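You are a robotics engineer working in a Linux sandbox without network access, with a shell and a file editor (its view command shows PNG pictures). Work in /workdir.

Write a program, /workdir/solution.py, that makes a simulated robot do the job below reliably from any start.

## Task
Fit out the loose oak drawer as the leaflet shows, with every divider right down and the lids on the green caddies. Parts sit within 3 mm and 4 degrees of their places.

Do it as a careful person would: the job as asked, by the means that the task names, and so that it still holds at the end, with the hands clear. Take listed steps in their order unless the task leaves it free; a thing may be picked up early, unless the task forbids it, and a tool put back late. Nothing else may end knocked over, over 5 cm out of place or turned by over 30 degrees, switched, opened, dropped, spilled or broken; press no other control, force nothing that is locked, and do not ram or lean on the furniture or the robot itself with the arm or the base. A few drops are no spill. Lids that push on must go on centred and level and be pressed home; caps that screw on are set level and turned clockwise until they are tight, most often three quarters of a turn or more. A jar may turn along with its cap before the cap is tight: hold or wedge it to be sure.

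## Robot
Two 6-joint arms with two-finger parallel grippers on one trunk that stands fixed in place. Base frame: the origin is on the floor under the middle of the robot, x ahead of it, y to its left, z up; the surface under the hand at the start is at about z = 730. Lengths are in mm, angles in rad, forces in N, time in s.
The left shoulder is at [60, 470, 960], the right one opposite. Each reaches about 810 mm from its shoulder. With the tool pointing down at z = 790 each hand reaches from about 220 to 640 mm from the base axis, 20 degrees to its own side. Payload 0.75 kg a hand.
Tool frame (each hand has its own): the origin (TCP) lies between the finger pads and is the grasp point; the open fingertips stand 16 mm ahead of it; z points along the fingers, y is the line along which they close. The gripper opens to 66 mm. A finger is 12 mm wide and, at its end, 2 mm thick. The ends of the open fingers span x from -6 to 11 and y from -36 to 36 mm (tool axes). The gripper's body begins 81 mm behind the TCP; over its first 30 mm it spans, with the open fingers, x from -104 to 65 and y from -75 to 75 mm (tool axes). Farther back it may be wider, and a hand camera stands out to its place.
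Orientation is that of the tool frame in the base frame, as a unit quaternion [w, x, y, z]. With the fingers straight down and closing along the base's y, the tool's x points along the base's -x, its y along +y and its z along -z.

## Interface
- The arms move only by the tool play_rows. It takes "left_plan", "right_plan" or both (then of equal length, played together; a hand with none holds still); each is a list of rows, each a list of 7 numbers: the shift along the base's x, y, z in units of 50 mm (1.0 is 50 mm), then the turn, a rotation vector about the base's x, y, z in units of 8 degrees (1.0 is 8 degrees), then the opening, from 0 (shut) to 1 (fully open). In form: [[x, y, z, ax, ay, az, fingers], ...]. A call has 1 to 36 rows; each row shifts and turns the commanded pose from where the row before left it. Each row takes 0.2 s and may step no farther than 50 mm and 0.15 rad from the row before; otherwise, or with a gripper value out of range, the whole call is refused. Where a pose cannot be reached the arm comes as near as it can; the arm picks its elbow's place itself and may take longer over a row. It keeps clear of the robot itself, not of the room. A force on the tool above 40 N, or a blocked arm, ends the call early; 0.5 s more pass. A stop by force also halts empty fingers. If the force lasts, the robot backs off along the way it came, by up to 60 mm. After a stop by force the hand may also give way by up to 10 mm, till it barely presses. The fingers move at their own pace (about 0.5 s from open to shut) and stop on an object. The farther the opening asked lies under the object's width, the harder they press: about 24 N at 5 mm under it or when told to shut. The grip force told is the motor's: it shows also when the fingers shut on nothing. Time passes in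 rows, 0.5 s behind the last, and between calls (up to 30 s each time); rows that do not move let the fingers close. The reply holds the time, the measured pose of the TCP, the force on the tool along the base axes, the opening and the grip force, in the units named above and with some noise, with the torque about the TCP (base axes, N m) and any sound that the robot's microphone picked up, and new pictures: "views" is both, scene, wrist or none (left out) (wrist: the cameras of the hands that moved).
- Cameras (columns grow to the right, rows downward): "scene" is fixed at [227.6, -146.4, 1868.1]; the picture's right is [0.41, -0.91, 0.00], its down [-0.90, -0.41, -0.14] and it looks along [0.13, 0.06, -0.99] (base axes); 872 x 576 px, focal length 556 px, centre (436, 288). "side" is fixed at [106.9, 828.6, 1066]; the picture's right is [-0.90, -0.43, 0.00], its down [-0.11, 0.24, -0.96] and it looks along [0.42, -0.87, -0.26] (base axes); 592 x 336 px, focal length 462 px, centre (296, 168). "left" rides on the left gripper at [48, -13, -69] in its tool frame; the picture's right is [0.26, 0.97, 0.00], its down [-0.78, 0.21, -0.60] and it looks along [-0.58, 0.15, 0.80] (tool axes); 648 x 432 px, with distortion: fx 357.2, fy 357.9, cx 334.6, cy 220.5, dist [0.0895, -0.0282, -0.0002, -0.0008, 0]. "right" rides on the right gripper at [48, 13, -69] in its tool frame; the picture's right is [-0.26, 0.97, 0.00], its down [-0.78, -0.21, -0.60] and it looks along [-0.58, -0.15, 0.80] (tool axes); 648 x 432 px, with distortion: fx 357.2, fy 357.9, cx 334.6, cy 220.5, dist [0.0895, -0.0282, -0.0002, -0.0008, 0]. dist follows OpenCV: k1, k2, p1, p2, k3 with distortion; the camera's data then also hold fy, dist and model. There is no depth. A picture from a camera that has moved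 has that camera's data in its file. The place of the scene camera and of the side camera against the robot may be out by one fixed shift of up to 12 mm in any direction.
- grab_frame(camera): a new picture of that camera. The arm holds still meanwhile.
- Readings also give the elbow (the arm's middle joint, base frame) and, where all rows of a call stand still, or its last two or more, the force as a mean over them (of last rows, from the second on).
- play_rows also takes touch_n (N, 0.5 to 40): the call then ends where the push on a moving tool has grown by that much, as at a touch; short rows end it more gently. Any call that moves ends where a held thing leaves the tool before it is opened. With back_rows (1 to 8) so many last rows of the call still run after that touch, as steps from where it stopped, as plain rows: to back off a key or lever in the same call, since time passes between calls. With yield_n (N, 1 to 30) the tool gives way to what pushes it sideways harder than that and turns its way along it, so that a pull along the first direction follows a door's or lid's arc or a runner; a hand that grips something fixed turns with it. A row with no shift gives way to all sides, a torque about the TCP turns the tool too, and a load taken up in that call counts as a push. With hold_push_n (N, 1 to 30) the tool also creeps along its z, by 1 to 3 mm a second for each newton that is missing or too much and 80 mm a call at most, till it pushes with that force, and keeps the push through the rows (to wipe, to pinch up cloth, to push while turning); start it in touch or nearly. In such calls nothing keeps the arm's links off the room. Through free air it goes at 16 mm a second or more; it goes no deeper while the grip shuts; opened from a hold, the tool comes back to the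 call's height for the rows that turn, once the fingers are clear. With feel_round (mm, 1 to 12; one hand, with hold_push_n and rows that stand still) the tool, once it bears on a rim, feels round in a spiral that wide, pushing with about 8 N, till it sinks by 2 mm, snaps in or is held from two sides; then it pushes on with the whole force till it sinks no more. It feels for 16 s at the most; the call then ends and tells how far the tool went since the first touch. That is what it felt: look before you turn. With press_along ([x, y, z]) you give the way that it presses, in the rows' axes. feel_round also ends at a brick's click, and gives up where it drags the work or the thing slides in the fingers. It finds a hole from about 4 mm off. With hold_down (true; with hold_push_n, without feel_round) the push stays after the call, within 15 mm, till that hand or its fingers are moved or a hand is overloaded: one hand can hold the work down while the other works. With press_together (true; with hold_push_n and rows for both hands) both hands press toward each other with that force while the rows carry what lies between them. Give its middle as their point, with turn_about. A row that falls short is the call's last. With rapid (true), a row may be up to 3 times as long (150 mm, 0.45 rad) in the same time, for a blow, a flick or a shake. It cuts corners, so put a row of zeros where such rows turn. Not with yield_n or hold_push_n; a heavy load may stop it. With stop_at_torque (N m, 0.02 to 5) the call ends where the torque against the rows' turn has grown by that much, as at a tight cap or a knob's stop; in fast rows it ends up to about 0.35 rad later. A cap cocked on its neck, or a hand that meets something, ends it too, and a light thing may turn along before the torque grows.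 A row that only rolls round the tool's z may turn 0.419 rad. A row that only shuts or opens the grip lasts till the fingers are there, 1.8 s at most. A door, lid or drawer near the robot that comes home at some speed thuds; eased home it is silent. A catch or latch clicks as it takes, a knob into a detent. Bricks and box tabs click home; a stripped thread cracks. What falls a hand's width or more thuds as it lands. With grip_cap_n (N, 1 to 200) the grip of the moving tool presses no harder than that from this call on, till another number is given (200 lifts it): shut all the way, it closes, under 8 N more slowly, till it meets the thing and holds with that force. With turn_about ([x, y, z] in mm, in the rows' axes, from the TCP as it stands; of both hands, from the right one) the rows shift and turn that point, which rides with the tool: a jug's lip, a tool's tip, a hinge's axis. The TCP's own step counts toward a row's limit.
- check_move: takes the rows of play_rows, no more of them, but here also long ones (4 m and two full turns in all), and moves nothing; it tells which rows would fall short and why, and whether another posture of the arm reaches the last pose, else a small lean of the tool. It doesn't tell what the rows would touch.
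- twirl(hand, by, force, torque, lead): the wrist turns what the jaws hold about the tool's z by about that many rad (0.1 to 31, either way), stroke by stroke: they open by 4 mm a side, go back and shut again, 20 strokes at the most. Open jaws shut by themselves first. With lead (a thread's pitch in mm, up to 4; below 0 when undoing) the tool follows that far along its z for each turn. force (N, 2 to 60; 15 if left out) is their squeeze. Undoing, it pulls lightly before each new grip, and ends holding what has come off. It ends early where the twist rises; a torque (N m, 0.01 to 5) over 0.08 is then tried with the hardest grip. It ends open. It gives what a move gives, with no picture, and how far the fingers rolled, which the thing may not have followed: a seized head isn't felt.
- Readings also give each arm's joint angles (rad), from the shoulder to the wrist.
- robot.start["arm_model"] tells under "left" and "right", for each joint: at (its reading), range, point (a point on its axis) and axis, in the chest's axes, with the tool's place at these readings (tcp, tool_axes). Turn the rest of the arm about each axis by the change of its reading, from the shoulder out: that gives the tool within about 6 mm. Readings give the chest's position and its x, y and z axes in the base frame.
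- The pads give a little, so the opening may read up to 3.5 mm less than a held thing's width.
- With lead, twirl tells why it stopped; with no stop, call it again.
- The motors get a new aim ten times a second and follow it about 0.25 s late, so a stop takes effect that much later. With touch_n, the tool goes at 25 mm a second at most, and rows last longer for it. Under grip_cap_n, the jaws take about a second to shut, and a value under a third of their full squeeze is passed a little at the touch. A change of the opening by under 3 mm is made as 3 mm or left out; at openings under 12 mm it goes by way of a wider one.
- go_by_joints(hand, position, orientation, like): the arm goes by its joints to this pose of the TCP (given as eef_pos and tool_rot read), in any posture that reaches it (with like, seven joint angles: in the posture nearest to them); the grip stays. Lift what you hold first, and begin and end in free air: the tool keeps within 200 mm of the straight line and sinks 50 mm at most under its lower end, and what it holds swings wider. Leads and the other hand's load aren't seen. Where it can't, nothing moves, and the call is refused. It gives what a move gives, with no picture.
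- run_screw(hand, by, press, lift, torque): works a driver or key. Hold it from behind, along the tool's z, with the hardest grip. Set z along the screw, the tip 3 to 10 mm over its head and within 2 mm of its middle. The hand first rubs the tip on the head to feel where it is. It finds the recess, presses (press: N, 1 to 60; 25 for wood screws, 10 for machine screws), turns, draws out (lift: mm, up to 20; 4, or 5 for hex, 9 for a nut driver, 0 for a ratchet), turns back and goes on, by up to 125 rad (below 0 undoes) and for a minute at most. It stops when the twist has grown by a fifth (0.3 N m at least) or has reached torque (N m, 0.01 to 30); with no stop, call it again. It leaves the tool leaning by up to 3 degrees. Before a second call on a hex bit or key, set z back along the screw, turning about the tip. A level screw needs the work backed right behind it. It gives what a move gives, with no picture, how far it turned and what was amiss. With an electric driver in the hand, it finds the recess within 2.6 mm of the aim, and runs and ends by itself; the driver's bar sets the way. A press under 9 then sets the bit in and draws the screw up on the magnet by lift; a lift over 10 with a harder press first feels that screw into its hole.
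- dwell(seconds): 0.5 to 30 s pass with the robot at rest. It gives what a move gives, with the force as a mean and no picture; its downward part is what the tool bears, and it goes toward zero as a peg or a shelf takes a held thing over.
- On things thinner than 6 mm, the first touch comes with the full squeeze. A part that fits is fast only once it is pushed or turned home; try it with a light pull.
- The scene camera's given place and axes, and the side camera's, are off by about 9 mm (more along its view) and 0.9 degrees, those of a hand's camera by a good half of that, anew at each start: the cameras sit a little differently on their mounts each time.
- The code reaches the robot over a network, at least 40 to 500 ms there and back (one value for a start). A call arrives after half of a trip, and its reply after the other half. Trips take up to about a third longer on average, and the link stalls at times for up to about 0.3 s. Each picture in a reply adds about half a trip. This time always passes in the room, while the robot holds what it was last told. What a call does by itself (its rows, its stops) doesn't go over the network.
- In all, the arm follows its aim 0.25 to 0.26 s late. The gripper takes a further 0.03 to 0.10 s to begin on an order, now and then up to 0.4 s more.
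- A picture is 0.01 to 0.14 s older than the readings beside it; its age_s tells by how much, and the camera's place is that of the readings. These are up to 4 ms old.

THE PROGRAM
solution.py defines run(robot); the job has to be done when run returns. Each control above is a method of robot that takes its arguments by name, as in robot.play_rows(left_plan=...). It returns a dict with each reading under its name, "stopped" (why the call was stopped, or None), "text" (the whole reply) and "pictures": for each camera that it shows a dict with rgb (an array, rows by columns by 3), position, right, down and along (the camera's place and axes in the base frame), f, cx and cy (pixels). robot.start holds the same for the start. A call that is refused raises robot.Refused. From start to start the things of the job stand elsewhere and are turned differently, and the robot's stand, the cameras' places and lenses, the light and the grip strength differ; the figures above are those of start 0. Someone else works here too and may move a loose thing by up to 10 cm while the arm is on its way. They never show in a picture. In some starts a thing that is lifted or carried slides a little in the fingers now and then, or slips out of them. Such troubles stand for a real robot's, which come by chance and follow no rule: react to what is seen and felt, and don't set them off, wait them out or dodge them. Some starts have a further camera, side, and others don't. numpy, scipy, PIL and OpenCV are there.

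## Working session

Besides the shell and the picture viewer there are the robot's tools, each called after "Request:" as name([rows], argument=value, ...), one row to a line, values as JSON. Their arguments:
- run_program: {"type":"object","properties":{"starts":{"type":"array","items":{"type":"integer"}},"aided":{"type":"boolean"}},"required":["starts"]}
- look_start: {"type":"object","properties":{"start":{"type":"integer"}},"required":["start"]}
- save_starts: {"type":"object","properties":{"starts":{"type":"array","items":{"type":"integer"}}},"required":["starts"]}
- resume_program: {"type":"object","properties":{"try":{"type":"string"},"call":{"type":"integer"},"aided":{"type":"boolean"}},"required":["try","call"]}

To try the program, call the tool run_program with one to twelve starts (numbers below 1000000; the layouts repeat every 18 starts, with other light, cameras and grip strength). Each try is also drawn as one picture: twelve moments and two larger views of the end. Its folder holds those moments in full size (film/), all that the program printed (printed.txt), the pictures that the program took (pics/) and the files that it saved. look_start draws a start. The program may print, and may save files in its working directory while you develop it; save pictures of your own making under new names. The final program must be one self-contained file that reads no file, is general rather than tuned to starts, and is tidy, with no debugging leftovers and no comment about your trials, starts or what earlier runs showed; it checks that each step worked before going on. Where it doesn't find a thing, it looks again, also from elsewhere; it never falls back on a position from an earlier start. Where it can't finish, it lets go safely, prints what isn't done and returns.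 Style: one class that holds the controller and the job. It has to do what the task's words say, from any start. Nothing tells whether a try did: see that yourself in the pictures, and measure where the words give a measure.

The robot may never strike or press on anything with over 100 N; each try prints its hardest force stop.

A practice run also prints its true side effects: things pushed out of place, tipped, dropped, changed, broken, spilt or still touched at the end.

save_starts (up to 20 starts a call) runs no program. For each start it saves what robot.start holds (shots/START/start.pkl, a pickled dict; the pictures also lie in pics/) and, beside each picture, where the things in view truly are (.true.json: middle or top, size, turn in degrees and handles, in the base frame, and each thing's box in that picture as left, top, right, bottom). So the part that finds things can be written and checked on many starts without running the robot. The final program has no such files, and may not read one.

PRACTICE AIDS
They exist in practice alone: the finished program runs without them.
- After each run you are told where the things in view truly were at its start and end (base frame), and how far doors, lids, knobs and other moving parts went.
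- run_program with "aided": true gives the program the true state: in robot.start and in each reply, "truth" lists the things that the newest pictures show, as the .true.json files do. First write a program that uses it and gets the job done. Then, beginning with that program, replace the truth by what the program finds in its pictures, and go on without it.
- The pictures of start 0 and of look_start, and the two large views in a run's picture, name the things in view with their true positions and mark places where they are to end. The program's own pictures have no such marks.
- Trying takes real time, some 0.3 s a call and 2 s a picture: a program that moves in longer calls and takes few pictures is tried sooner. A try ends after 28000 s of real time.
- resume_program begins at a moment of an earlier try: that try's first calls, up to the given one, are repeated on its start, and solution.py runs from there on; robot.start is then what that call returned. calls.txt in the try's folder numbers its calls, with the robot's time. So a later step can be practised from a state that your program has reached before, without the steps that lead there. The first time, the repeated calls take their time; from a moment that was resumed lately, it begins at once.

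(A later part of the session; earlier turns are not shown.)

```bash
cd /workdir; cat src/25_arm.py src/30_vision.py
```

```text
# ---------------------------------------------------------------- the arm

SIDE = {"left": -1, "right": 1}
OTHER = {"left": "right", "right": "left"}
DOWN = turn(Y, 180)      # fingers straight down, closing along the base's y
FULL_OPENING, TIP = 66.0, 16.0
UPPER_ARM, FOREARM, HAND = np.array([60.0, 0, 300]), 300.0, 199.7
LONGEST = 588.0          # the greatest distance from shoulder to wrist that is used; the arm is straight at 606
JOINT_RANGE = np.array([[-2.9, -1.7, 0.1, -2.85, 0.25, -2.85], [2.9, 1.16, 2.9, 2.85, 2.1, 2.85]])


def shoulder(hand):
    return np.array([60.0, -470.0 * SIDE[hand], 960.0])


def links(hand, joints):
    """The frames of the six joints, then that of the tool."""
    angles = np.degrees(joints) * [SIDE[hand], 1, 1, SIDE[hand], 1, SIDE[hand]]
    frames = [pose(shoulder(hand))]
    for shift, axis, angle in zip((0 * Z, 0 * Z, UPPER_ARM, FOREARM * Z, 0 * Z, 0 * Z), (Z, Y, Y, Z, Y, Z), angles):
        frames.append(frames[-1] @ pose(shift) @ turn(axis, angle))
    return frames[1:] + [frames[-1] @ pose(HAND * Z)]


def joints_for(hand, tool):
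    """Joint angles for a tool pose, with the elbow up."""
    upper, lean = np.linalg.norm(UPPER_ARM), np.arctan2(UPPER_ARM[0], UPPER_ARM[2])
    span = tool[:3, 3] - HAND * tool[:3, 2] - shoulder(hand)
    bend = np.arccos(np.clip((span @ span - upper ** 2 - FOREARM ** 2) / (2 * upper * FOREARM), -1, 1))
    swing = np.arctan2(span[1], span[0])
    lift = np.arctan2(np.hypot(*span[:2]), span[2]) - np.arctan2(FOREARM * np.sin(bend), upper + FOREARM * np.cos(bend))
    rest = (turn(Z, np.degrees(swing)) @ turn(Y, np.degrees(lift + bend)))[:3, :3].T @ tool[:3, :3]
    roll, pitch, twist = np.arctan2(rest[1, 2], rest[0, 2]), np.arccos(rest[2, 2]), np.arctan2(rest[2, 1], -rest[2, 0])
    return np.array([swing * SIDE[hand], lift - lean, bend + lean, roll * SIDE[hand], pitch, twist * SIDE[hand]])


def make_arm(hand, reading, mount):
    """All that is known of one arm.

    `errors` are what the readings get wrong: six joint angles, the shoulder's place and the camera's mount.
    A joint trails its `aim` by `sag`, and by `play` more in the direction that it last moved."""
    joints = joints_for(hand, reading)
    error_sizes = np.r_[0.025, 0.025, 0.03, 0.05, 0.05, 0.04, 20, 20, 8, 7, 7, 7, np.radians([1, 1, 1])]
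    return Record(hand=hand, mount=mount, joints=joints, goal=joints, aim=joints, opening=FULL_OPENING,
                  errors=np.zeros(15), error_doubt=np.diag(error_sizes ** 2), looks=0,
                  sag=np.zeros(6), play=np.array([3.5, 22, 7, 4, 4, 4.5]) / 1e3,
                  lag_doubt=np.array([np.diag([0.015, size]) ** 2 for size in (0.002, 0.008, 0.004, 0.003, 0.003, 0.002)]),
                  held=None, grasp=None, grip=None, lens=None)


def tool_at(arm, joints, errors=None):
    """Where the tool truly is at these readings."""
    errors = arm.errors if errors is None else errors
    return pose(errors[6:9]) @ links(arm.hand, joints + errors[:6])[-1]


def camera_at(arm, tool, errors=None):
    return tool @ moved(arm.mount, (arm.errors if errors is None else errors)[9:])


def sensitivity(arm):
    """How the hand's camera moves with each of the arm's errors."""
    cameras = [camera_at(arm, tool_at(arm, arm.joints, errors), errors)
               for errors in arm.errors + 1e-5 * np.eye(16, 15)]
    return np.array([offset(camera, cameras[-1]) for camera in cameras[:-1]]).T / 1e-5


def readings_for(arm, tool):
    """The joint readings that put the tool there, or as near to there as the arm can safely stretch."""
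    *level, up = span(arm, tool)
    excess = np.hypot(*level) - np.sqrt(max((LONGEST + 4) ** 2 - up ** 2, 0))
    shift = arm.errors[6:9] + unit(np.r_[level, 0]) * max(excess, 0)
    return joints_for(arm.hand, pose(-shift) @ tool) - arm.errors[:6]


def span(arm, tool):
    """From the shoulder to the wrist."""
    return tool[:3, 3] - HAND * tool[:3, 2] - shoulder(arm.hand) - arm.errors[6:9]


def strain(arm, tool):
    """How awkward a tool pose is for the arm; infinite where it is out of reach."""
    length = np.linalg.norm(span(arm, tool))
    if not 230 < length < LONGEST or tool[2, 2] > 0.15:
        return np.inf
    joints = readings_for(arm, tool)
    margin = np.minimum(joints - JOINT_RANGE[0], JOINT_RANGE[1] - joints)[3:].min()
    if (np.clip(joints, *JOINT_RANGE) != joints).any():
        return np.inf
    return (max(length - 530, 0) / 45) ** 2 + (max(0.3 - margin, 0) / 0.25) ** 2


def raised(tool, height):
    """The tool pose, lifted if it is under a height."""
    return pose(Z * max(height - tool[2, 3], 0)) @ tool


# ---------------------------------------------------------------- the room that a hand needs

# Cross-sections of a finger, from the tip back: z, then from and to in x, and in y outward from its pad.
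FINGER = np.array([[TIP, -3, 7, 0, 2], [-20, -19, 21, 3, 17], [-44, -25, 27, 5, 25], [-70, -19, 19, 7, 25]])
PALM = np.array([corners(limits) for limits in ((-32, 34, -76, 76, -106, -70), (30, 68, -26, 26, -88, -64),
                                                (-106, -25, -24, 24, -134, -88), (-36, 36, -36, 36, -225, -100))])
PALM_POINTS = skin(PALM, 16)
FOREARM_BOX = corners((-45, 45, -45, 45, -45, FOREARM + 45))


def finger_sections(depths):
    return np.array([np.interp(-np.asarray(depths, float), -FINGER[:, 0], column) for column in FINGER.T]).T


FINGER_POINTS = np.concatenate([block(np.linspace(x0, x1, 3 + int((x1 - x0) / 14)), (y0, y1), [z]) for z, x0, x1, y0, y1
                                in finger_sections([16, 12, 8, 3, -2, -8, -14, -20, -28, -36, -44, -53, -62])])


def hand_points(opening):
    """Points on the hand's surface, in tool axes."""
    finger = FINGER_POINTS + Y * opening / 2
    return np.r_[finger, finger * [1, -1, 1], PALM_POINTS]


def hand_obstacle(tool, opening):
    """The hand as a thing for the other one to keep clear of."""
    sections = finger_sections([16, 10, 4, -4, -12, -20, -32, -44, -70])
    boxes = [corners((min(a[1], b[1]), max(a[2], b[2]), -b[4] - opening / 2, b[4] + opening / 2, b[0], a[0]))
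             for a, b in zip(sections, sections[1:])]
    return obstacle(np.r_[boxes, PALM], tool)


def obstacle(boxes, where):
    return Record(pose=where, shape=Record(solids=boxes, boxes=boxes, materials=np.full(len(boxes), UNKNOWN),
                                           bounds=np.array([boxes[:, 0].min(0), boxes[:, 1].max(0)])))


def forearm_frame(arm, tool):
    return pose(arm.errors[6:9]) @ links(arm.hand, readings_for(arm, tool) + arm.errors[:6])[2]


def arm_hulls(arm, tool, opening):
    """Point sets in the base frame whose convex hulls cover the arm."""
    finger = np.concatenate([block((x0, x1), (y0, y1), [z]) for z, x0, x1, y0, y1 in FINGER]) + Y * opening / 2
    hulls = [place(tool, hull) for hull in (finger, finger * [1, -1, 1], *(block(*box.T) for box in PALM))]
    forearm = place(forearm_frame(arm, tool), block(*FOREARM_BOX.T))
    return hulls + [forearm, np.r_[forearm[::2], shoulder(arm.hand) + block(*[(-55, 55)] * 3)]]


def clearance(points, things, enough=30.0):
    """The least distance from the points to the things, up to `enough`."""
    for thing in things:
        local = place(inverse(thing.pose), points)
        local = local[((local > thing.shape.bounds[0] - enough) & (local < thing.shape.bounds[1] + enough)).all(1)]
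        if len(local):
            gaps = np.maximum(thing.shape.solids[:, None, 0] - local, local - thing.shape.solids[:, None, 1])
            enough = min(enough, np.sqrt((np.maximum(gaps, 0) ** 2).sum(2).min()))
            if enough == 0:
                break
    return enough

# ---------------------------------------------------------------- pictures

def make_view(picture):
    """A picture with its camera; `free` marks the pixels that the robot itself does not cover."""
    left, _, right = np.linalg.svd(np.array([picture["right"], picture["down"], picture["along"]]).T)
    rgb = np.asarray(picture["rgb"])
    return Record(pose=pose(picture["position"], left @ right), rgb=rgb,
                  image=cv2.GaussianBlur(rgb.astype(np.float32), (0, 0), 0.6),
                  focal=np.array([picture["f"], picture.get("fy", picture["f"])]),
                  centre=np.array([picture["cx"], picture["cy"]]) - 0.5,
                  dist=np.array(picture.get("dist", np.zeros(5)), float),
                  free=np.ones(rgb.shape[:2], bool), gain=np.ones(3), gradients={})


def project(view, points, camera=None):
    """Pixels of points; what lies behind the camera or far beside it lands outside the picture."""
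    camera = view.pose if camera is None else camera
    local = (points - camera[..., None, :3, 3]) @ camera[..., :3, :3]
    flat = np.clip(local[..., :2] / np.maximum(local[..., 2:], 1e-3), -30, 30)
    square = np.minimum((flat * flat).sum(-1, keepdims=True), 2.0)
    return flat * (1 + view.dist[0] * square + view.dist[1] * square ** 2) * view.focal + view.centre


def sight_lines(view, pixels):
    """Unit directions of pixels, in base axes."""
    bent = flat = (pixels - view.centre) / view.focal
    for _ in range(4):
        square = (flat * flat).sum(-1, keepdims=True)
        flat = bent / (1 + view.dist[0] * square + view.dist[1] * square ** 2)
    return unit(np.concatenate([flat, np.ones_like(flat[..., :1])], -1)) @ view.pose[:3, :3].T


def lookup(table, pixels, outside=0):
    """Entries of a table of the picture's size at the nearest pixels."""
    column, row = np.moveaxis(np.rint(pixels).astype(int), -1, 0)
    inside = (column >= 0) & (column < table.shape[1]) & (row >= 0) & (row < table.shape[0])
    values = table[row * inside, column * inside]
    values[~inside] = outside
    return values


def edge_samples(view, thing, world, spacing):
    """Points on the thing's edges that the view shows: places, directions, and the colour step to expect."""
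    eye, edges = view.pose[:3, 3], place(thing.pose, thing.shape.edges)
    spans = edges[:, 1] - edges[:, 0]
    length = np.linalg.norm(np.cross(spans, unit(edges.mean(1) - eye)), axis=1)
    pixels = length * view.focal[0] / np.linalg.norm(edges.mean(1) - eye, axis=1)
    counts = np.minimum(np.where(pixels > 3, np.ceil(pixels / spacing), 0), 80).astype(int)
    which = np.repeat(np.arange(len(edges)), counts)
    share = (np.arange(len(which)) - np.repeat(np.cumsum(counts) - counts, counts) + 0.5) / counts[which]
    points, along = edges[which, 0] + spans[which] * share[:, None], unit(spans[which])
    keep = lookup(view.free, project(view, points))
    points, along = points[keep], along[keep]
    distance = np.linalg.norm(points - eye, axis=1)
    keep = cast(world, eye, unit(points - eye))[0] > distance - 0.2
    points, along, distance = points[keep], along[keep], distance[keep]
    across = unit(np.cross(along, points - eye)) * (1.3 * distance / view.focal[0])[:, None]
    _, material, up = cast(world, eye, unit(np.r_[points - across, points + across] - eye))
    colours = (shade(material, up) * view.gain).reshape(2, -1, 3)
    step = (colours[1] - colours[0]) * (material.reshape(2, -1) != UNKNOWN).all(0)[:, None]
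    return Record(points=place(inverse(thing.pose), points), along=along @ thing.pose[:3, :3],
                  across=across @ thing.pose[:3, :3], step=step)


def match_edges(view, thing, samples, reach):
    """Looks across each edge sample for the edge in the picture, up to `reach` pixels off."""
    points = place(thing.pose, samples.points)
    pixels = project(view, points)
    tangent = unit(project(view, place(thing.pose, samples.points + samples.along)) - pixels)
    normal = tangent[:, ::-1] * [-1, 1]
    side = project(view, place(thing.pose, samples.points + samples.across)) - pixels
    normal *= np.sign((side * normal).sum(1))[:, None]
    stops = np.arange(-np.ceil(reach) - 1, np.ceil(reach) + 1.1, 0.5)
    line = pixels[:, None] + stops[:, None] * normal[:, None]
    profile = sum(cv2.remap(view.image, (line + shift * tangent[:, None]).astype(np.float32), None,
                            cv2.INTER_CUBIC, borderMode=cv2.BORDER_REPLICATE) for shift in (-1.5, 0, 1.5)) / 3
    slope = profile[:, 2:] - profile[:, :-2]
    contrast = np.linalg.norm(samples.step, axis=1)
    signed = contrast > 25
    response = np.where(signed[:, None], (slope * unit(samples.step)[:, None]).sum(2),
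                        0.6 * np.linalg.norm(slope, axis=2))
    middle, stops = response[:, 1:-1], stops[2:-2]
    peak = (middle >= response[:, :-2]) & (middle > response[:, 2:]) & (middle > 2.5)
    peak &= lookup(view.free, line[:, 2:-2])
    score = peak * np.sqrt(np.abs(middle)) * np.exp(-(stops / (reach + 0.5)) ** 2)
    best, rows = score.argmax(1), np.arange(len(points))
    before, top, after = (response[rows, best + k] for k in range(3))
    error = stops[best] + 0.25 * (before - after) / np.minimum(before - 2 * top + after, -1e-6)
    weight = (score.max(1) > 0) * np.minimum(top / 14, 1) * np.where(signed, 1, 0.6 if reach < 3.5 else 0.2)
    depth = (points - view.pose[:3, 3]) @ view.pose[:3, 2]
    lever = normal @ view.pose[:3, :2].T
    lever -= ((points - view.pose[:3, 3]) * lever).sum(1, keepdims=True) / depth[:, None] * view.pose[:3, 2]
    return Record(points=points, error=np.where(weight > 0, error, 9), weight=weight, contrast=contrast,
                  lever=lever * (view.focal[0] / depth)[:, None])


def gradients(view, blur):
    """The picture's colour gradients at about this blur, scaled so that an edge gives its step."""
    blur = 2 ** (np.clip(np.round(2 * np.log2(blur)), -1, 7) / 2)
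    if blur not in view.gradients:
        smooth = cv2.GaussianBlur(view.image, (0, 0), blur) * np.float32(0.313 * np.hypot(blur, 1))
        view.gradients[blur] = np.stack([cv2.Sobel(smooth, -1, 1, 0), cv2.Sobel(smooth, -1, 0, 1)], 2)
    return view.gradients[blur]


def edge_support(view, thing, samples, poses, tolerance):
    """How many of the thing's edge samples the picture bears out, within some mm, for each of these nearby poses."""
    pixels, ahead, beside = (project(view, place(thing.pose, samples.points + shift))
                             for shift in (0, samples.along, samples.across))
    tangent = unit(ahead - pixels)
    normal = tangent[:, ::-1] * [-1, 1]
    normal *= np.sign(((beside - pixels) * normal).sum(1))[:, None]
    scale = view.focal[0] / np.median(np.linalg.norm(place(thing.pose, samples.points) - view.pose[:3, 3], axis=1))
    spots = project(view, place(poses, samples.points))
    slope = lookup(gradients(view, tolerance * scale), spots)
    across, along = (np.einsum("knac,na->knc", slope, axis.astype(np.float32)) for axis in (normal, tangent))
    signed = np.linalg.norm(samples.step, axis=1) > 25
    strength = np.where(signed, np.einsum("knc,nc->kn", across, unit(samples.step).astype(np.float32)),
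                        0.5 * np.linalg.norm(across, axis=2))
    strength = np.maximum(strength - np.linalg.norm(along, axis=2), 0)
    return np.where(lookup(view.free, spots), strength / (strength + 18) - 0.25, 0) @ np.where(signed, 1, 0.5)


def search(views, thing, world, doubt):
    """Moves a thing to the pose, within its doubt or well beyond, that the edges in the pictures bear out best."""
    random, root, origin = np.random.default_rng(0), np.linalg.cholesky(doubt), thing.pose
    stages, found = [(1.3, 2.5, 2000), (0.5, 1.7, 900), (0.25, 1.1, 500), (0.1, 0.7, 300)], []
    for first in (0, 2):
        kept, thing.pose = np.zeros((1, 6)), origin
        for width, tolerance, count in stages[first:]:
            noise = random.normal(size=(count, 6)) * random.choice([0.5, 1, 1.5], (count, 1))
            draws = np.r_[kept, np.resize(kept, (count, 6)) + width * noise]
            steps, poses = draws @ root.T, np.tile(origin, (len(draws), 1, 1))
            poses[:, :3, 3] += steps[:, :3]
            poses[:, :3, :3] = Rotation.from_rotvec(steps[:, 3:]).as_matrix() @ origin[:3, :3]
            score = -0.3 * (draws ** 2).sum(1)
            for view in views:
                samples = edge_samples(view, thing, world, 9)
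                if len(samples.points):
                    score += edge_support(view, thing, samples, poses, tolerance)
            order = np.argsort(-score)
            kept, thing.pose = draws[order[:int(40 * width) + 3]], poses[order[0]]
        found.append((score.max(), thing.pose))
    thing.pose = max(found, key=lambda result: result[0])[1]


def fit(views, things, world, doubts, reaches, sought=(), spacing=6):
    """Moves cameras and things until the things' edges lie on the edges in the pictures.

    `doubts` pairs each camera or thing that may move with the covariance of its present pose; those that are
    `sought` may be too far off to be drawn in by the nearest edges. Each of them gets the covariance of the
    result; each view and thing gets the number of edge samples that were `seen` and the share that `agree`."""
    slot = {id(item): slice(6 * k, 6 * k + 6) for k, (item, _) in enumerate(doubts)}
    origins = [item.pose for item, _ in doubts]
    prior = block_diag(np.zeros((0, 0)), *[np.linalg.inv(doubt) for _, doubt in doubts])
    for item, doubt in doubts:
        if any(item is thing for thing in sought):
            search(views, item, world, doubt)
    for round_, reach in enumerate(reaches):
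        if round_ % 2 == 0:
            pairs = [(view, thing, edge_samples(view, thing, world, spacing)) for view in views for thing in things]
            pairs = [pair for pair in pairs if len(pair[2].points)]
        rows, errors, weights = [np.zeros((0, len(prior)))], [[]], [[]]
        for item in views + things:
            item.seen, item.agree = 0.0, 0.0
        for view, thing, samples in pairs:
            match = match_edges(view, thing, samples, reach)
            levers = np.zeros((len(match.error), len(prior)))
            for item, sign in ((thing, 1), (view, -1)):
                if id(item) in slot:
                    arm = match.points - item.pose[:3, 3]
                    levers[:, slot[id(item)]] = sign * np.c_[match.lever, np.cross(arm, match.lever)]
            rows.append(levers)
            errors.append(match.error)
            weights.append(match.weight)
            clear = match.contrast > 35
            for item in (view, thing):
                item.seen += clear.sum()
                item.agree += (clear * (np.abs(match.error) < 1.2) * np.minimum(2 * match.weight, 1)).sum()
        rows, errors, weights = np.concatenate(rows), np.concatenate(errors), np.concatenate(weights)
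        drift = np.concatenate([offset(item.pose, origin) for (item, _), origin in zip(doubts, origins)] + [[]])
        step, normal = np.zeros(len(prior)), prior
        for width in (0.6, 0.4, 0.3, 0.25):
            trust = weights / (1 + ((errors - rows @ step) / (width * reach)) ** 2) ** 2 / max(2, reach)
            normal = (rows.T * trust) @ rows + prior
            step = np.linalg.solve(normal, rows.T @ (trust * errors) - prior @ drift)
        for item, _ in doubts:
            item.pose = moved(item.pose, step[slot[id(item)]])
    covariance = np.linalg.inv(normal)
    for item, _ in doubts:
        item.covariance = covariance[slot[id(item)], slot[id(item)]]
    for item in views + things:
        item.agree /= max(item.seen, 1)


def cover(view, hulls, margin):
    """Takes convex bodies out of the view's free pixels."""
    mask = np.zeros(view.free.shape, np.uint8)
    for hull in hulls:
        depth = (hull - view.pose[:3, 3]) @ view.pose[:3, 2] - 6
        front, back = depth > 0, depth <= 0
        share = (depth[front, None] / (depth[front, None] - depth[back]))[..., None]
        cuts = hull[front, None] * (1 - share) + hull[back] * share
        if front.any():
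            pixels = project(view, np.r_[hull[front], cuts.reshape(-1, 3)])
            cv2.fillConvexPoly(mask, cv2.convexHull(pixels.astype(np.int32)), 1)
    view.free &= cv2.dilate(mask, np.ones((2 * margin + 1,) * 2, np.uint8)) == 0


def render(view, world, pixels):
    """The colours that the known things would give these pixels, where these are and their material."""
    directions = sight_lines(view, pixels)
    reach, material, up = cast(world, view.pose[:3, 3], directions)
    return shade(material, up), view.pose[:3, 3] + directions * np.minimum(reach, 5e3)[:, None], material


def pixel_grid(view, pitch):
    pixels = np.stack(np.meshgrid(*[np.arange(pitch // 2, n, pitch) for n in view.free.shape[::-1]]), -1)
    return pixels.reshape(-1, 2).astype(float)


def tone(colours):
    """Two hues and a brightness, each scaled by how much it varies over one surface."""
    red, green, blue = np.moveaxis(np.log(colours + np.float32(12)), -1, 0)
    return np.stack([(red - green) / 0.08, (green - blue) / 0.09, (red + green) / 0.55], -1)


def balance(view, world):
    """Finds the camera's gain in each colour from the known surfaces in the view."""
    pixels = pixel_grid(view, 10)
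    pixels = pixels[lookup(view.free, pixels)]
    colours, _, material = render(view, world, pixels)
    seen = lookup(view.image, pixels)
    usable = (material != UNKNOWN) & (seen.max(1) < 250)
    if usable.sum() > 30:
        ratio = np.log((seen[usable] + 4) / (colours[usable] + 4))
        view.gain = np.exp(np.median(ratio[:, 1]) + np.median(ratio - ratio[:, 1:2], axis=0))


def aim(view, world, degrees):
    """Turns a badly known camera until the known surfaces have the colours that the picture shows there."""
    pixels = pixel_grid(view, 12)
    colours, points, material = render(view, world, pixels)
    expected, points = tone(colours[material != UNKNOWN]), points[material != UNKNOWN]
    picture = tone(cv2.GaussianBlur(view.image, (0, 0), 1.5))
    for width, count in ((degrees, 13), (degrees / 4, 7)):
        angles = np.radians(np.linspace(-width, width, count))
        turns = Rotation.from_rotvec(block(angles, angles, angles[::2])).as_matrix()
        cameras = np.tile(view.pose, (len(turns), 1, 1))
        cameras[:, :3, :3] = view.pose[:3, :3] @ turns
        spots = project(view, points, cameras)
        shown = lookup(view.free, spots)[..., None]
        gap = lookup(picture, spots) - expected
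        gap -= (gap * shown).sum(1, keepdims=True) / np.maximum(shown.sum(1, keepdims=True), 1)
        cost = (np.minimum((gap * gap).sum(2, keepdims=True), 9) * shown).sum((1, 2))
        view.pose = cameras[np.argmin((cost + 900) / (shown.sum((1, 2)) + 100))]
```

```bash
cd /workdir; cat src/35_planning.py
```

```text
# ---------------------------------------------------------------- grasps and routes

HAND_OVER_COST, SLIDE_COST = 2.5, 1.5


def grasps_on(shape):
    """The ways to pinch a part: the tool's pose in the part's frame, the width between the pads and a cost."""
    is_divider, is_lid = shape.kind.endswith("divider"), shape.kind == "lid"
    holds = [(shape.solids[0], np.eye(4), 18 if is_divider else 12, 4.0 * is_lid)]
    if shape.kind == "short divider":
        holds += [(shape.solids[0], np.eye(4), 12, 0.5), (shape.solids[0], np.eye(4), 8, 3)]
    if is_lid:
        holds += [(shape.solids[-1], turn(Z, angle), 13, angle / 150) for angle in (0, 45)]
    grasps = []
    for (box, twist, depth, base_cost), (across, down, along), sign in itertools.product(
            holds, itertools.permutations(np.eye(3)), (-1, 1)):
        width, height, length = (box[1] - box[0]) @ np.c_[across, down, along]
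        if width > 56 or (width < 20 and is_lid and sign * down[2] >= 0):
            continue
        room = int(length / 2 - 14) if length > 60 else 0
        if depth < 18 and is_divider and width > 10:
            continue
        depth = min(depth, height + 3 if is_lid and height < 6 else height - 1.5)
        for shift, lean, side in itertools.product(np.linspace(-room, room, 1 + 4 * (room > 0) + 2 * (room // 55)),
                                                   (0, -12, 12, -24, 24, -34, 34, -45, 45), (-1, 1)):
            sine, cosine = np.sin(np.radians(lean)), np.cos(np.radians(lean))
            approach = sign * down * cosine + along * sine
            pad = box.mean(0) + along * shift + sign * down * (depth - height / 2 - 4 * cosine - 5 * abs(sine))
            axes = np.c_[np.cross(side * across, approach), side * across, approach]
            tool = twist @ pose(pad - (TIP - 4) * approach - 2 * axes[:, 0], axes)
            patch = pad + block((-6, 0, 6), (-1, 1), [0]) @ [along, across * (width / 2 - 1), down]
            on_wood = ((patch[:, None] >= shape.boxes[:, 0]) & (patch[:, None] <= shape.boxes[:, 1])).all(2).any(1)
            itself = [make_thing(shape, np.eye(4))]
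            if (on_wood.all() or not is_divider) and clearance(place(tool, PALM_POINTS), itself) > 7 and (
                    clearance(place(tool, hand_points(width + 2)), itself) > 0.5 or twist[0, 1]):
                cost = base_cost + (shift / 90) ** 2 + (lean / 40) ** 2 + 1.5 * (is_divider and width > 10)
                grasps.append(Record(pose=tool, width=width, depth=depth, cost=cost,
                                     plain=lean in (0, -34, 34) and cost < 3.2 and depth > 11.5 + is_divider))
    return grasps


def stance_cost(arm, tool, opening, obstacles):
    """What it costs to have the hand there, coming from behind it or from above."""
    cost = strain(arm, tool)
    if cost == np.inf or tool[2, 2] > -0.6 or strain(arm, pose(20 * Z) @ tool) == np.inf:
        return np.inf
    room = clearance(place(tool, hand_points(opening)), obstacles, 6)
    if room < 0.8:
        return np.inf
    behind = np.r_[place(tool, PALM_POINTS), place(tool @ pose(-30 * Z), hand_points(opening))]
    room_behind = clearance(behind, obstacles, 15)
    return np.inf if room_behind < 4 else cost + (1 - room / 6) ** 2 + 2 * (1 - room_behind / 15) ** 2


def askew(part, grasp, roll, yaw):
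    """A grasp on a divider's faces with the hand turned off them, so that the closing fingers right the part.
    Gives the tool's pose in the part's frame and the room that the part takes between the pads."""
    mouth = pose((TIP - grasp.depth) * Z)
    tool = grasp.pose @ mouth @ turn(X, roll) @ turn(Z, yaw) @ inverse(mouth)
    points = place(inverse(tool), part.shape.skin)
    across = points[(np.abs(points[:, 0] - 2) < 7 + 0.45 * (TIP - points[:, 2])) & (points[:, 2] < TIP + 2), 1]
    return tool @ pose(Y * (across.min() + across.max()) / 2), np.ptp(across)


def ways_to_pick(arms, part, grasps, obstacles, rough=False):
    """For each hand and grasp that can take the part: the cost, the tool's pose on the part and the opening."""
    ways = {}
    for arm, (index, grasp) in itertools.product(arms.values(), enumerate(grasps)):
        nominal = part.pose @ grasp.pose
        if nominal[2, 2] > -0.2 or np.linalg.norm(span(arm, nominal)) > LONGEST + 140 * rough:
            continue
        skews = itertools.product((0, -14, 14, -26, 26, -36, 36, -45, 45), (0, -20, 20, -40, 40))
        best = Record(cost=np.inf)
        for roll, yaw in skews if rough and grasp.width < 10 else [(0, 0)]:
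            extra = grasp.cost / 2 + bool(roll or yaw) * (1.5 + (roll / 25) ** 2 + (yaw / 25) ** 2)
            if extra > best.cost or np.linalg.norm(span(arm, nominal @ turn(X, roll) @ turn(Z, yaw))) > LONGEST + 10:
                continue
            tool, width = askew(part, grasp, roll, yaw) if roll or yaw else (grasp.pose, grasp.width)
            for spare, risk in ((22, 0), (9, 0.7)):
                opening = min(width + spare, FULL_OPENING)
                cost = stance_cost(arm, part.pose @ tool, opening, obstacles) + extra + risk
                if cost < best.cost:
                    best = ways[arm.hand, index] = Record(cost=cost, tool=tool, opening=opening)
    return ways


def ways_to_put(arms, grasps, targets, obstacles):
    """For each hand and grasp that can bring the part to one of the target poses: the cost and that target."""
    ways = {}
    for arm, (index, grasp), target in itertools.product(arms.values(), enumerate(grasps), targets):
        cost = stance_cost(arm, target.pose @ grasp.pose, grasp.width + 8, obstacles) + grasp.cost
        if cost < ways.get((arm.hand, index), Record(cost=np.inf)).cost:
            ways[arm.hand, index] = Record(cost=cost, target=target)
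    return ways


def fit_together(given, taken):
    """Whether two hands have room to hold a part by these two grasps at once."""
    if given.pose[:3, 2] @ taken.pose[:3, 2] > 0.75 and np.linalg.norm(given.pose[:3, 3] - taken.pose[:3, 3]) < 70:
        return False
    return clearance(place(taken.pose, hand_points(taken.width + 16)), [hand_obstacle(given.pose, given.width + 16)], 9) == 9


def meeting(giver, given, taker, taken):
    """The pose in which a part can pass from one grasp to another, or None."""
    wrists = {arm.hand: place(grasp, -HAND * Z) for arm, grasp in ((giver, given), (taker, taken))}
    left = unit(wrists["left"] - wrists["right"])
    up = -given[:3, 2] - taken[:3, 2] + 0.05 * given[:3, 0]
    up = unit(up - left * (left @ up))
    level = inverse(pose((given[:3, 3] + taken[:3, 3]) / 2, np.c_[np.cross(left, up), left, up]))
    best, least = None, np.inf
    for ahead, yaw, pitch in itertools.product((330, 390), (0, -25, 25), (0, -25)):
        where = pose([ahead, 0, BOARD_TOP + 215]) @ turn(Z, yaw) @ turn(Y, pitch) @ level
        cost = (abs(yaw) + abs(pitch)) / 100
        for (arm, grasp), back in itertools.product(((giver, given), (taker, taken)), (0, 55)):
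            cost += strain(arm, where @ grasp @ pose(-back * Z)) if cost < least else 0
        if cost < least:
            best, least = where, cost
    return best


def find_route(arms, grasps, starts, ends):
    """The cheapest series of holds (hand, grasp) that leads from a start to an end by hand-overs, and its cost."""
    def rest(hold):
        return ends[hold].cost if hold in ends else HAND_OVER_COST + cheapest[hold[0]]

    cheapest = {hand: min([way.cost + HAND_OVER_COST * (hold[0] == hand) for hold, way in ends.items()] + [np.inf])
                for hand in arms}
    queue = sorted((way.cost + rest(hold), way.cost, (hold,)) for hold, way in starts.items())
    reached, tries = set(), 0
    while queue and ends and tries < 8000:
        total, cost, route = heapq.heappop(queue)
        hand, index = route[-1]
        if route[-1] in reached:
            continue
        if len(route) > 1:
            tries += 1
            giver, given, taken = arms[route[-2][0]], grasps[route[-2][1]], grasps[index]
            if not fit_together(given, taken) or meeting(giver, given.pose, arms[hand], taken.pose) is None:
                continue
        if route[-1] in ends:
            return route, total
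        reached.add(route[-1])
        for hold in itertools.product([OTHER[hand]], range(len(grasps))):
            if hold in ends or grasps[hold[1]].plain and len(route) < 3:
                onward = cost + HAND_OVER_COST + (0 if hold in ends else grasps[hold[1]].cost / 2)
                heapq.heappush(queue, (onward + rest(hold), onward, route + (hold,)))
    return None, np.inf
```

```bash
cd /workdir; sed -n 1,260p src/50_job.py
```

```text
# ---------------------------------------------------------------- the controller and the job

class Trouble(Exception):
    """A step did not go as planned; the things have to be looked for anew."""


class DrawerFitter:
    """Moves the two arms, keeps a model of the bench from the pictures, and fits out the drawer."""

    def __init__(self, robot):
        self.robot, self.reply = robot, robot.start
        self.arms = {}
        for hand in SIDE:
            lens = make_view(robot.start["pictures"][hand])
            self.arms[hand] = make_arm(hand, self.reading(hand), inverse(self.reading(hand)) @ lens.pose)
            self.arms[hand].lens = lens
        self.scene = self.board = self.drawer = None
        self.parts = []
        self.grasps = {kind: grasps_on(SHAPES[kind]) for kind in {kind for step in STEPS for kind, _ in step}}
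        self.drawn = 0.0

    # ------------------------------------------------------------ moving

    def reading(self, hand):
        w, *xyz = self.reply[hand + "_tool_rot"]
        return pose(self.reply[hand + "_eef_pos"], Rotation.from_quat([*xyz, w]).as_matrix())

    def sense(self, reply):
        self.reply = reply
        for arm in self.arms.values():
            arm.joints = joints_for(arm.hand, self.reading(arm.hand))
            if arm.held:
                arm.held.pose = self.tool(arm) @ arm.grip

    def tool(self, arm):
        return tool_at(arm, arm.joints)

    def width(self, arm):
        return self.reply[arm.hand + "_gripper_width"]

    def play(self, arm, rows):
        for first in range(0, len(rows), 36):
            plan = [[*map(float, row), arm.opening / FULL_OPENING] for row in rows[first:first + 36]]
            self.sense(self.robot.play_rows(**{arm.hand + "_plan": plan}))
            if self.reply["stopped"]:
                arm.goal, arm.aim = arm.joints, arm.joints + arm.sag
                arm.lag_doubt[:, 0, 0] += 0.01 ** 2
                raise Trouble(f"the {arm.hand} arm was stopped: {self.reply['stopped']}")

    def drive(self, arm, path, pace=40.0, touching=False):
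        """Leads the joints through a list of readings, at so many mm a row, allowing for their friction.

        While `touching` something the path goes on from the last goal, so that the push is kept."""
        begin = arm.joints
        at = arm.goal if touching else begin
        lag, legs, heading = arm.aim - at, [], np.zeros(6)
        for joints in path:
            moving = np.abs(joints - at) > 0.0008
            heading = np.where(moving, np.sign(joints - at), heading)
            needed = np.where(moving, arm.sag + arm.play * heading, np.clip(lag, arm.sag - arm.play, arm.sag + arm.play))
            legs += [(at + needed, max(pace, 30))] * bool(np.abs(needed - lag).max() > 0.004) + [(joints + needed, pace)]
            at, lag = joints, needed
        commands = [links(arm.hand, arm.aim)[-1]]
        for aim, speed in legs:
            trace = [links(arm.hand, joints)[-1] for joints in np.linspace(arm.aim, aim, 5)]
            steps = np.array([offset(b, a) for a, b in zip(trace, trace[1:])])
            size = 4 * max(np.linalg.norm(steps[:, :3], axis=1).max(), 330 * np.linalg.norm(steps[:, 3:], axis=1).max())
            commands += [links(arm.hand, joints)[-1] for joints in np.linspace(arm.aim, aim, int(size / speed) + 2)[1:]]
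            arm.aim = aim
        arm.goal = at
        self.play(arm, [offset(b, a) / np.repeat([50, np.radians(8)], 3) for a, b in zip(commands, commands[1:])])
        if not touching:
            self.learn_lag(arm, heading, arm.joints - begin)

    def learn_lag(self, arm, heading, travelled):
        """Updates each joint's sag and play from where a free move has ended."""
        arm.lag_doubt += np.diag([0.03, 0.003]) ** 2 * np.linalg.norm(travelled) + np.diag([5e-4, 2e-4]) ** 2
        for joint in np.flatnonzero(heading):
            factors = np.array([1, heading[joint]])
            surprise = (arm.aim - arm.joints - arm.sag - arm.play * heading)[joint]
            if abs(travelled[joint]) > 0.001 or surprise * heading[joint] > 0:
                doubt = arm.lag_doubt[joint]
                gain = doubt @ factors / (factors @ doubt @ factors + 0.002 ** 2)
                arm.sag[joint] += gain[0] * surprise
                arm.play[joint] = np.clip(arm.play[joint] + gain[1] * surprise, 0.001, 0.045)
                doubt -= np.outer(gain, factors @ doubt)

    def line(self, arm, start, end, pitch=25.0):
        """The readings along a straight move of the tool."""
        step = offset(end, start)
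        count = int(max(np.linalg.norm(step[:3]), 200 * np.linalg.norm(step[3:])) / pitch) + 1
        return [readings_for(arm, moved(start, step * k / count)) for k in range(1, count + 1)]

    def move(self, arm, tool, pace=15.0):
        self.drive(arm, self.line(arm, self.tool(arm), tool), pace)

    def settle(self, arm, tool, tolerance=1.0, lever=60.0, tries=4):
        """Moves to a pose until points `lever` mm from the tool are within the tolerance."""
        for _ in range(tries):
            error = offset(tool, self.tool(arm))
            if max(np.linalg.norm(error[:3]), lever * np.linalg.norm(error[3:])) < tolerance:
                return
            self.move(arm, tool)

    def fingers(self, arm, opening):
        arm.opening = min(opening, FULL_OPENING)
        self.play(arm, [np.zeros(6)] * 2)

    def surroundings(self, *but):
        """The known things, except some."""
        fixed = [make_thing(TABLE, self.board.pose), make_thing(BACKDROP, self.board.pose), self.board, self.drawer]
        return [thing for thing in fixed + self.parts if not any(thing is other for other in but)]

    def other_arm(self, arm):
        """The other arm as obstacles."""
        other = self.arms[OTHER[arm.hand]]
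        tool = self.tool(other)
        return [hand_obstacle(tool, self.width(other)), obstacle(FOREARM_BOX[None], forearm_frame(other, tool))]

    def body_points(self, arm, opening):
        points = hand_points(opening)
        return np.r_[points, place(arm.grip, arm.held.shape.outline)] if arm.held else points

    def way_to(self, arm, end, opening):
        """A path of readings to a pose, over the things and past the other arm, and by how much it is too tight."""
        start, points = self.tool(arm), self.body_points(arm, opening)
        obstacles = self.surroundings(arm.held) + self.other_arm(arm)
        ends = [(tool[:3, 3], clearance(place(tool, points), obstacles)) for tool in (start, end)]
        best, least = None, np.inf
        for back, height in itertools.product((0, 80), BOARD_TOP + np.array([0, 110, 150, 200, 260, 340])):
            stops = [start, *[raised(tool @ pose(-back * Z), height) for tool in (start, end)], end]
            first, last = readings_for(arm, stops[1]), readings_for(arm, stops[2])
            rise, fall = self.line(arm, *stops[:2]), self.line(arm, *stops[2:])
            lack = 0
            for joints in [*np.linspace(first, last, int(np.abs(last - first).max() / 0.07) + 2), *rise, *fall]:
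                tool = tool_at(arm, joints)
                wanted = min(25, *[0.8 * room + 0.15 * np.linalg.norm(tool[:3, 3] - spot) for spot, room in ends])
                lack = max(lack, wanted - clearance(place(tool, points), obstacles, wanted))
                if lack >= least:
                    break
            if lack < least:
                best, least = rise + [last] + fall, lack
            if least < 1:
                break
        return best, least

    def travel(self, arm, tool, opening=None):
        """Takes the hand through free air to a pose."""
        opening = arm.opening if opening is None else opening
        widest = max(opening, self.width(arm))
        path, lack = self.way_to(arm, tool, widest)
        other = self.arms[OTHER[arm.hand]]
        if lack > 8 and not other.held and not self.is_parked(other):
            self.park(other)
            path, lack = self.way_to(arm, tool, widest)
        arm.opening = opening
        self.drive(arm, path, 32 if arm.held else 42)

    def parking(self, arm):
        return pose([230, -600 * SIDE[arm.hand], 1040]) @ turn(Z, -40 * SIDE[arm.hand]) @ DOWN

    def is_parked(self, arm):
        return np.linalg.norm(offset(self.tool(arm), self.parking(arm))[:3]) < 60

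    def park(self, arm):
        """Takes an arm out to its side, where it hides nothing from the scene camera."""
        if self.is_parked(arm):
            return
        if self.board is None:
            above = raised(self.tool(arm), 1020)
            self.drive(arm, self.line(arm, self.tool(arm), above) + [readings_for(arm, self.parking(arm))])
        else:
            self.drive(arm, self.way_to(arm, self.parking(arm), max(arm.opening, self.width(arm)))[0])

    # ------------------------------------------------------------ looking

    def mask_arms(self, view, own=None):
        """Takes the robot's arms out of a view's free pixels."""
        for arm in self.arms.values():
            hulls = arm_hulls(arm, self.tool(arm), self.width(arm))
            cover(view, hulls[:2] if arm is own else hulls, 5 if arm.looks > 3 else 16)

    def hand_views(self, arms):
        """New views of these arms' cameras, placed by what is known of the arms' errors."""
        plans = {arm.hand + "_plan": [[0.0] * 6 + [arm.opening / FULL_OPENING]] for arm in arms}
        self.sense(self.robot.play_rows(**plans, views="wrist"))
        views = []
        for arm in arms:
            view = make_view(self.reply["pictures"][arm.hand])
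            view.arm, view.levers = arm, sensitivity(arm)
            view.pose = view.expected = camera_at(arm, self.tool(arm))
            view.doubt = view.levers @ arm.error_doubt @ view.levers.T + spread(0.7, 0.13)
            self.mask_arms(view, arm)
            views.append(view)
        return views

    def calibrate(self, view):
        """Corrects an arm's errors by where its camera has turned out to be."""
        arm = view.arm
        gain = arm.error_doubt @ view.levers.T @ np.linalg.inv(view.doubt)
        change = gain @ offset(view.pose, view.expected)
        arm.errors = arm.errors + change
        arm.error_doubt += np.diag((0.08 * change) ** 2) - gain @ (view.doubt - view.covariance) @ gain.T
        arm.error_doubt[:9, :9] += np.diag([0.0004] * 6 + [0.15] * 3) ** 2
        arm.looks += 1

    def look(self, arms, doubts=()):
        """Takes pictures with hand cameras and fits the cameras, the drawer and the things in doubt to them."""
        views = self.hand_views(arms)
        world = self.surroundings()
        if not any(thing is self.drawer for thing, _ in doubts):
            doubts = [(self.drawer, spread((3, 3, 0.1), (0.04, 0.04, 0.9))), *doubts]
        things = [thing for thing, _ in doubts]
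        before = [thing.pose for thing in things]
        unsure = max(np.degrees(np.sqrt(view.doubt[3:, 3:].trace())) for view in views)
        for view in views:
            if unsure > 1.5:
                aim(view, world, min(8.0, 2.5 * unsure))
            balance(view, world)
        fit(views, [self.board] + things, world, [*doubts, *((view, view.doubt) for view in views)],
            (16, 12, 9, 7) * bool(unsure > 0.6) + (6, 4, 3, 2, 1.5, 1.5), things if unsure < 0.6 else ())
        for view in views:
            if view.agree > 0.65 and view.seen > 60:
                self.calibrate(view)
        for thing, old in zip(things, before):
            if thing.agree < 0.5:
                thing.pose = old
            if getattr(thing, "seat", None) is not None:
                thing.seat = inverse(self.drawer.pose) @ thing.pose
        self.carry_fitted()
        return views

    def carry_fitted(self):
        """Lets the parts in the drawer follow it."""
        for part in self.parts:
            if part.seat is not None:
                part.pose = self.drawer.pose @ part.seat

    def viewpoint(self, arm, points, normals, distances=(190, 250, 320), yaws=range(0, 360, 20), leans=(0, -17, 17),
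                  room=25.0):
        """The tool pose from which the hand's camera best shows points on surfaces with these normals."""
        lens = Record(**{**vars(arm.lens), "pose": camera_at(arm, np.eye(4)), "free": arm.lens.free.copy()})
        cover(lens, arm_hulls(arm, np.eye(4), FULL_OPENING)[:2], 12)
        lens.free[:15] = lens.free[-15:] = lens.free[:, :15] = lens.free[:, -15:] = False
        ahead = [lens.pose[:3, 3] + distance * sight_lines(lens, np.array([lens.centre[0], row]))
                 for distance in distances for row in (95, 190)]
        obstacles, body = self.surroundings() + self.other_arm(arm), hand_points(FULL_OPENING)
        solid = [thing for thing in obstacles if thing.shape is not BACKDROP]
        options = []
        for yaw, lean, spot in itertools.product(yaws, leans, ahead):
            tool = pose(points.mean(0)) @ turn(Z, yaw) @ DOWN @ turn(Y, lean) @ pose(-spot)
            rays = place(tool, lens.pose[:3, 3]) - points
            length = np.linalg.norm(rays, axis=1)
            worth = np.sqrt(np.clip((rays * normals).sum(1) / length, 0, 0.7)) * 250 / (length + 80)
            worth *= lookup(lens.free, project(lens, place(inverse(tool), points)))
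            if worth.any() and np.linalg.norm(span(arm, tool)) < LONGEST:
                cost = 0.03 * strain(arm, tool) + 0.015 * np.abs(readings_for(arm, tool) - arm.joints).sum()
                options.append((worth.mean() - cost, cost, worth, rays, tool))
```

```bash
cd /workdir; sed -n 260,500p src/50_job.py
```

```text
                options.append((worth.mean() - cost, cost, worth, rays, tool))
        best, most = None, 0
        for bound, cost, worth, rays, tool in sorted(options, key=lambda option: -option[0]):
            if bound <= most:
                break
            if clearance(place(tool, body), obstacles, room) == room:
                shown = cast(solid, points[0] + rays[0], -unit(rays))[0] > np.linalg.norm(rays, axis=1) - 3
                if (worth * shown).mean() - cost > most:
                    best, most = tool, (worth * shown).mean() - cost
        return best

    def take_bearings(self):
        """Has each hand look at the bench from several sides, which tells the errors of its arm."""
        for arm in self.arms.values():
            side = -SIDE[arm.hand]
            for along, yaw, lean in ((110, -20, 0), (290, 50, 0), (60, -90, 10), (200, -30, -25), (270, 0, 25),
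                                     (150, -140, 0)):
                points = place(self.board.pose, block((-120, 0, 120), side * (along + np.array([-90, 0, 90])), [45]))
                tool = self.viewpoint(arm, points, Z, (280, 360), side * (yaw + np.array([-20, 0, 20])), [lean],
                                      70 if arm.looks < 2 else 40)
                if tool is not None:
                    self.travel(arm, tool, FULL_OPENING)
                    self.look([arm])
            self.park(arm)

    def check_hold(self, arm):
        """Makes sure that the hand still has its part."""
        if abs(self.width(arm) + 1.5 - arm.grasp.width) > 4.5:
            kind, arm.held = arm.held.kind, None
            raise Trouble(f"the {arm.hand} hand does not hold the {kind}")

    def doubt_in_hand(self, arm, size=1.0):
        """How a held part may lie off its known place between the pads."""
        doubt = spread((3, 1.2, 4), (1.5, 4, 3) if arm.held.kind == "lid" else (0.8, 4, 0.8))
        return carried(doubt * size ** 2, self.tool(arm) @ pose(10 * Z), arm.held.pose[:3, 3])

    def measure_held(self, arm, others=()):
        """Looks at a held part with both hands' cameras, and learns how it lies in the hand."""
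        self.look(list(self.arms.values()), [(arm.held, self.doubt_in_hand(arm)), *others])
        self.check_hold(arm)
        arm.grip = inverse(self.tool(arm)) @ arm.held.pose

    def watch(self, arm):
        """Brings the free hand to where its camera shows the part that this one holds."""
        observer, box = self.arms[OTHER[arm.hand]], arm.held.shape.solids[0]
        points = block(np.linspace(*box[:, 0], 4), *box.T[1:])
        normals = unit(unit((points - box.mean(0)) / np.ptp(box, axis=0) ** 2) @ arm.held.pose[:3, :3].T + 0.7 * Z)
        tool = self.viewpoint(observer, place(arm.held.pose, points), normals, leans=(0, -17, 17, 34))
        if tool is not None:
            self.travel(observer, tool, FULL_OPENING)

    # ------------------------------------------------------------ taking and passing parts

    def approach(self, arm, thing, way, doubt):
        """Brings the hand behind its grasp on a thing, and looks at the thing from there."""
        behind = thing.pose @ way.tool @ pose(-62 * Z)
        obstacles = self.surroundings() + self.other_arm(arm)
        openings = [opening for opening in (FULL_OPENING, 48) if opening > way.opening
                    and clearance(place(behind, hand_points(opening)), obstacles) > 10]
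        self.travel(arm, behind, max(openings + [way.opening]))
        if thing is self.drawer:
            self.look([arm])
        else:
            self.look([arm], [(thing, doubt)])
        if thing.agree < 0.5:
            raise Trouble(f"the {thing.kind} is not where it was")

    def pinch(self, arm, tool, opening):
        """Moves the fingers in along their length and shuts them."""
        arm.opening = opening
        self.move(arm, tool @ pose(-40 * Z))
        self.settle(arm, tool @ pose(-26 * Z), 2.0, tries=3)
        for back in (12, 4, 0):
            self.move(arm, tool @ pose(-back * Z), 8)
        self.settle(arm, tool, 1.2, tries=2)
        self.fingers(arm, 0)

    def take(self, arm, part, grasp, way):
        """Picks up a part that rests somewhere."""
        self.approach(arm, part, way, spread((4, 4, 0.7), (0.7, 0.7, 2.5)))
        self.pinch(arm, part.pose @ way.tool, way.opening)
        arm.held, arm.grasp, arm.grip, part.seat = part, grasp, inverse(grasp.pose), None
        self.move(arm, pose(40 * Z) @ self.tool(arm), 8)
        self.check_hold(arm)

    def let_go(self, arm, back=45):
        """Opens the fingers a little and draws them off along their length."""
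        self.drive(arm, [arm.joints])
        arm.held = None
        self.fingers(arm, arm.grasp.width + 8)
        self.move(arm, self.tool(arm) @ pose(-back * Z))

    def hand_over(self, giver, taker, grasp):
        """Passes the held part to the other hand, in the air."""
        part = giver.held
        where = meeting(giver, inverse(giver.grip), taker, grasp.pose)
        if where is None:
            raise Trouble(f"the hands cannot meet at the {part.kind}")
        self.travel(giver, where @ inverse(giver.grip))
        self.watch(giver)
        self.measure_held(giver)
        self.move(giver, where @ inverse(giver.grip))
        opening = min(grasp.width + 18, FULL_OPENING)
        self.travel(taker, part.pose @ grasp.pose @ pose(-60 * Z), opening)
        self.check_hold(giver)
        self.pinch(taker, part.pose @ grasp.pose, opening)
        taker.held, taker.grasp, taker.grip = part, grasp, inverse(grasp.pose)
        self.check_hold(taker)
        self.let_go(giver, 60)
        self.check_hold(taker)

    # ------------------------------------------------------------ putting parts in

    def push_through(self, arm, tools, pace=5.0):
        """Leads the tool through poses that may lie beyond what it touches."""
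        path, start = [], tool_at(arm, arm.goal)
        for tool in tools:
            path += self.line(arm, start, tool, 14)
            start = tool
        self.drive(arm, path, pace, touching=True)

    def misfit(self, part, seat):
        """Where the part's corners are from where they belong, in the drawer's axes."""
        points = block(*part.shape.solids[0].T)
        return place(inverse(self.drawer.pose) @ part.pose, points) - place(seat, points)

    def over(self, arm, seat, height, aside=(0, 0)):
        """The tool pose that holds the part so high over its seat."""
        return self.drawer.pose @ pose([*aside, height]) @ seat @ inverse(arm.grip)

    def sink(self, arm, seat, top, bottom, radius):
        """Lowers the held part between two heights over its seat, circling so that it finds its way in."""
        count = int((top - bottom) / 1.4) + 1 if radius else 0
        tools = [self.over(arm, seat, top - (top - bottom) * k / count, radius * np.array(aside))
                 for k, aside in zip(range(count), itertools.cycle(((1, 1), (-1, 1), (-1, -1), (1, -1))))]
        self.push_through(arm, tools + [self.over(arm, seat, bottom)], 7)

    def put_in(self, arm, seat):
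        """Lowers the held part into its seat, under the eye of the other hand, and lets it go."""
        part = arm.held
        level = 12.0 if part.kind == "lid" else RIM - FLOOR + 4
        self.travel(arm, self.over(arm, seat, level + 30))
        self.check_hold(arm)
        self.watch(arm)
        self.measure_held(arm)
        blocked, radius = True, 2.0
        for _ in range(12):
            if blocked:
                self.settle(arm, self.over(arm, seat, level + 5), 2.0, part.shape.bounds[1, 0], 2)
                self.measure_held(arm)
                self.settle(arm, self.over(arm, seat, level + 1), 1.0, part.shape.bounds[1, 0], 3)
            goal = level - 14 if level > 14 else -9
            self.sink(arm, seat, level, goal, radius if goal > 0 or blocked else 0)
            self.measure_held(arm)
            highest = self.misfit(part, seat)[:, 2].max()
            if goal < 0 and highest < 4:
                break
            blocked = highest > goal + 6
            level, radius = (highest + 4, min(radius + 0.7, 3.5)) if blocked else (goal, radius)
        self.let_go(arm)
        part.seat = inverse(self.drawer.pose) @ part.pose
        self.look(list(self.arms.values()), [(part, spread(1.5, 1.5))])

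    # ------------------------------------------------------------ the drawer

    def slide_drawer(self, distance):
        """Takes the drawer by its near wall and slides it so far toward the robot."""
        shift, options = pose(-distance * X), []
        for arm, along, yaw, lean in itertools.product(self.arms.values(), (0, 58, -30), (90, -90), (0, -20, 20)):
            grasp = pose([-132, along, RIM - 12]) @ turn(Z, yaw) @ DOWN @ turn(Y, lean) @ pose((4 - TIP) * Z)
            tool = self.drawer.pose @ grasp
            cost = stance_cost(arm, tool, 34, self.surroundings()) + strain(arm, shift @ tool)
            options.append((cost + ((along - 15) / 50) ** 2 + (lean / 30) ** 2, arm, grasp))
        cost, arm, grasp = min(options, key=lambda option: option[0])
        if cost == np.inf:
            raise Trouble("neither hand can take the drawer")
        self.approach(arm, self.drawer, Record(tool=grasp, opening=34), None)
        self.pinch(arm, self.drawer.pose @ grasp, 34)
        if not 7 < self.width(arm) < 16:
            raise Trouble("the hand has missed the drawer's wall")
        start = self.tool(arm)
        way, asked = np.sign(distance), 0.0
        for _ in range(5):
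            lacking = abs(distance) + 18 + way * offset(self.tool(arm), start)[0]
            if lacking < 8 or asked > abs(distance) + 75:
                break
            asked += min(lacking, abs(distance) + 80 - asked)
            self.push_through(arm, [pose(-way * asked * X) @ start], 10)
        self.drive(arm, [arm.joints])
        slid = pose(offset(self.tool(arm), start)[:3] * [1, 1, 0])
        self.drawer.pose, self.drawn = slid @ self.drawer.pose, self.drawn - slid[0, 3]
        self.carry_fitted()
        self.fingers(arm, 34)
        self.move(arm, self.tool(arm) @ pose(-70 * Z))
        tool = self.viewpoint(arm, place(self.drawer.pose, block((-130, 130), (-140, 140), [RIM])), Z, (320, 380))
        self.travel(arm, tool, FULL_OPENING)
        self.look([arm], [(self.drawer, spread((6, 6, 0.1), (0.04, 0.04, 3)))])

    # ------------------------------------------------------------ the job

    def plan(self, kind, seat):
        """The cheapest way to fill a seat: which part, by which holds, and how far to slide the drawer first."""
        grasps, best = self.grasps[kind], Record(cost=np.inf)
        parts = [part for part in self.parts if part.kind == kind and part.seat is None]
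        fitted = [part for part in self.parts if part.seat is not None]
        for rough in (False, True):
            picks = [ways_to_pick(self.arms, part, grasps, self.surroundings(part), rough) for part in parts]
            for slide in [0] + [drawn - self.drawn for drawn in (125, 90, 45, 0) if abs(drawn - self.drawn) > 25]:
                drawer = pose(-slide * X) @ self.drawer.pose
                overhang = self.board.shape.bounds[0, 0] - (inverse(self.board.pose) @ drawer @ seat)[0, 3]
                extra = SLIDE_COST * bool(slide) + (self.drawn + slide) / 150 + max(overhang, 0) / 8
                if extra > best.cost:
                    continue
                obstacles = [make_thing(thing.shape, pose(-slide * X) @ thing.pose) for thing in [self.drawer] + fitted]
                targets = [Record(seat=seat @ twist, pose=drawer @ seat @ twist) for twist in SHAPES[kind].symmetries]
                puts = ways_to_put(self.arms, grasps, targets, obstacles + self.surroundings(self.drawer, *self.parts))
                for part, ways in zip(parts, picks):
                    route, cost = find_route(self.arms, grasps, ways, puts)
                    if cost + extra < best.cost:
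                        best = Record(cost=cost + extra, slide=slide, part=part, route=route, way=ways[route[0]],
                                      seat=puts[route[-1]].target.seat)
            if best.cost < 6:
                break
        return best

    def fill(self, kind, seat):
        """Brings a part of this kind to the seat."""
        plan = self.plan(kind, seat)
        if plan.cost == np.inf:
            raise Trouble(f"no {kind} can be reached")
        if plan.slide:
            self.slide_drawer(plan.slide)
            return self.fill(kind, seat)
        holds = [(self.arms[hand], self.grasps[kind][index]) for hand, index in plan.route]
        self.take(holds[0][0], plan.part, holds[0][1], plan.way)
        for (giver, _), (taker, grasp) in zip(holds, holds[1:]):
            self.hand_over(giver, taker, grasp)
        self.put_in(holds[-1][0], plan.seat)
```

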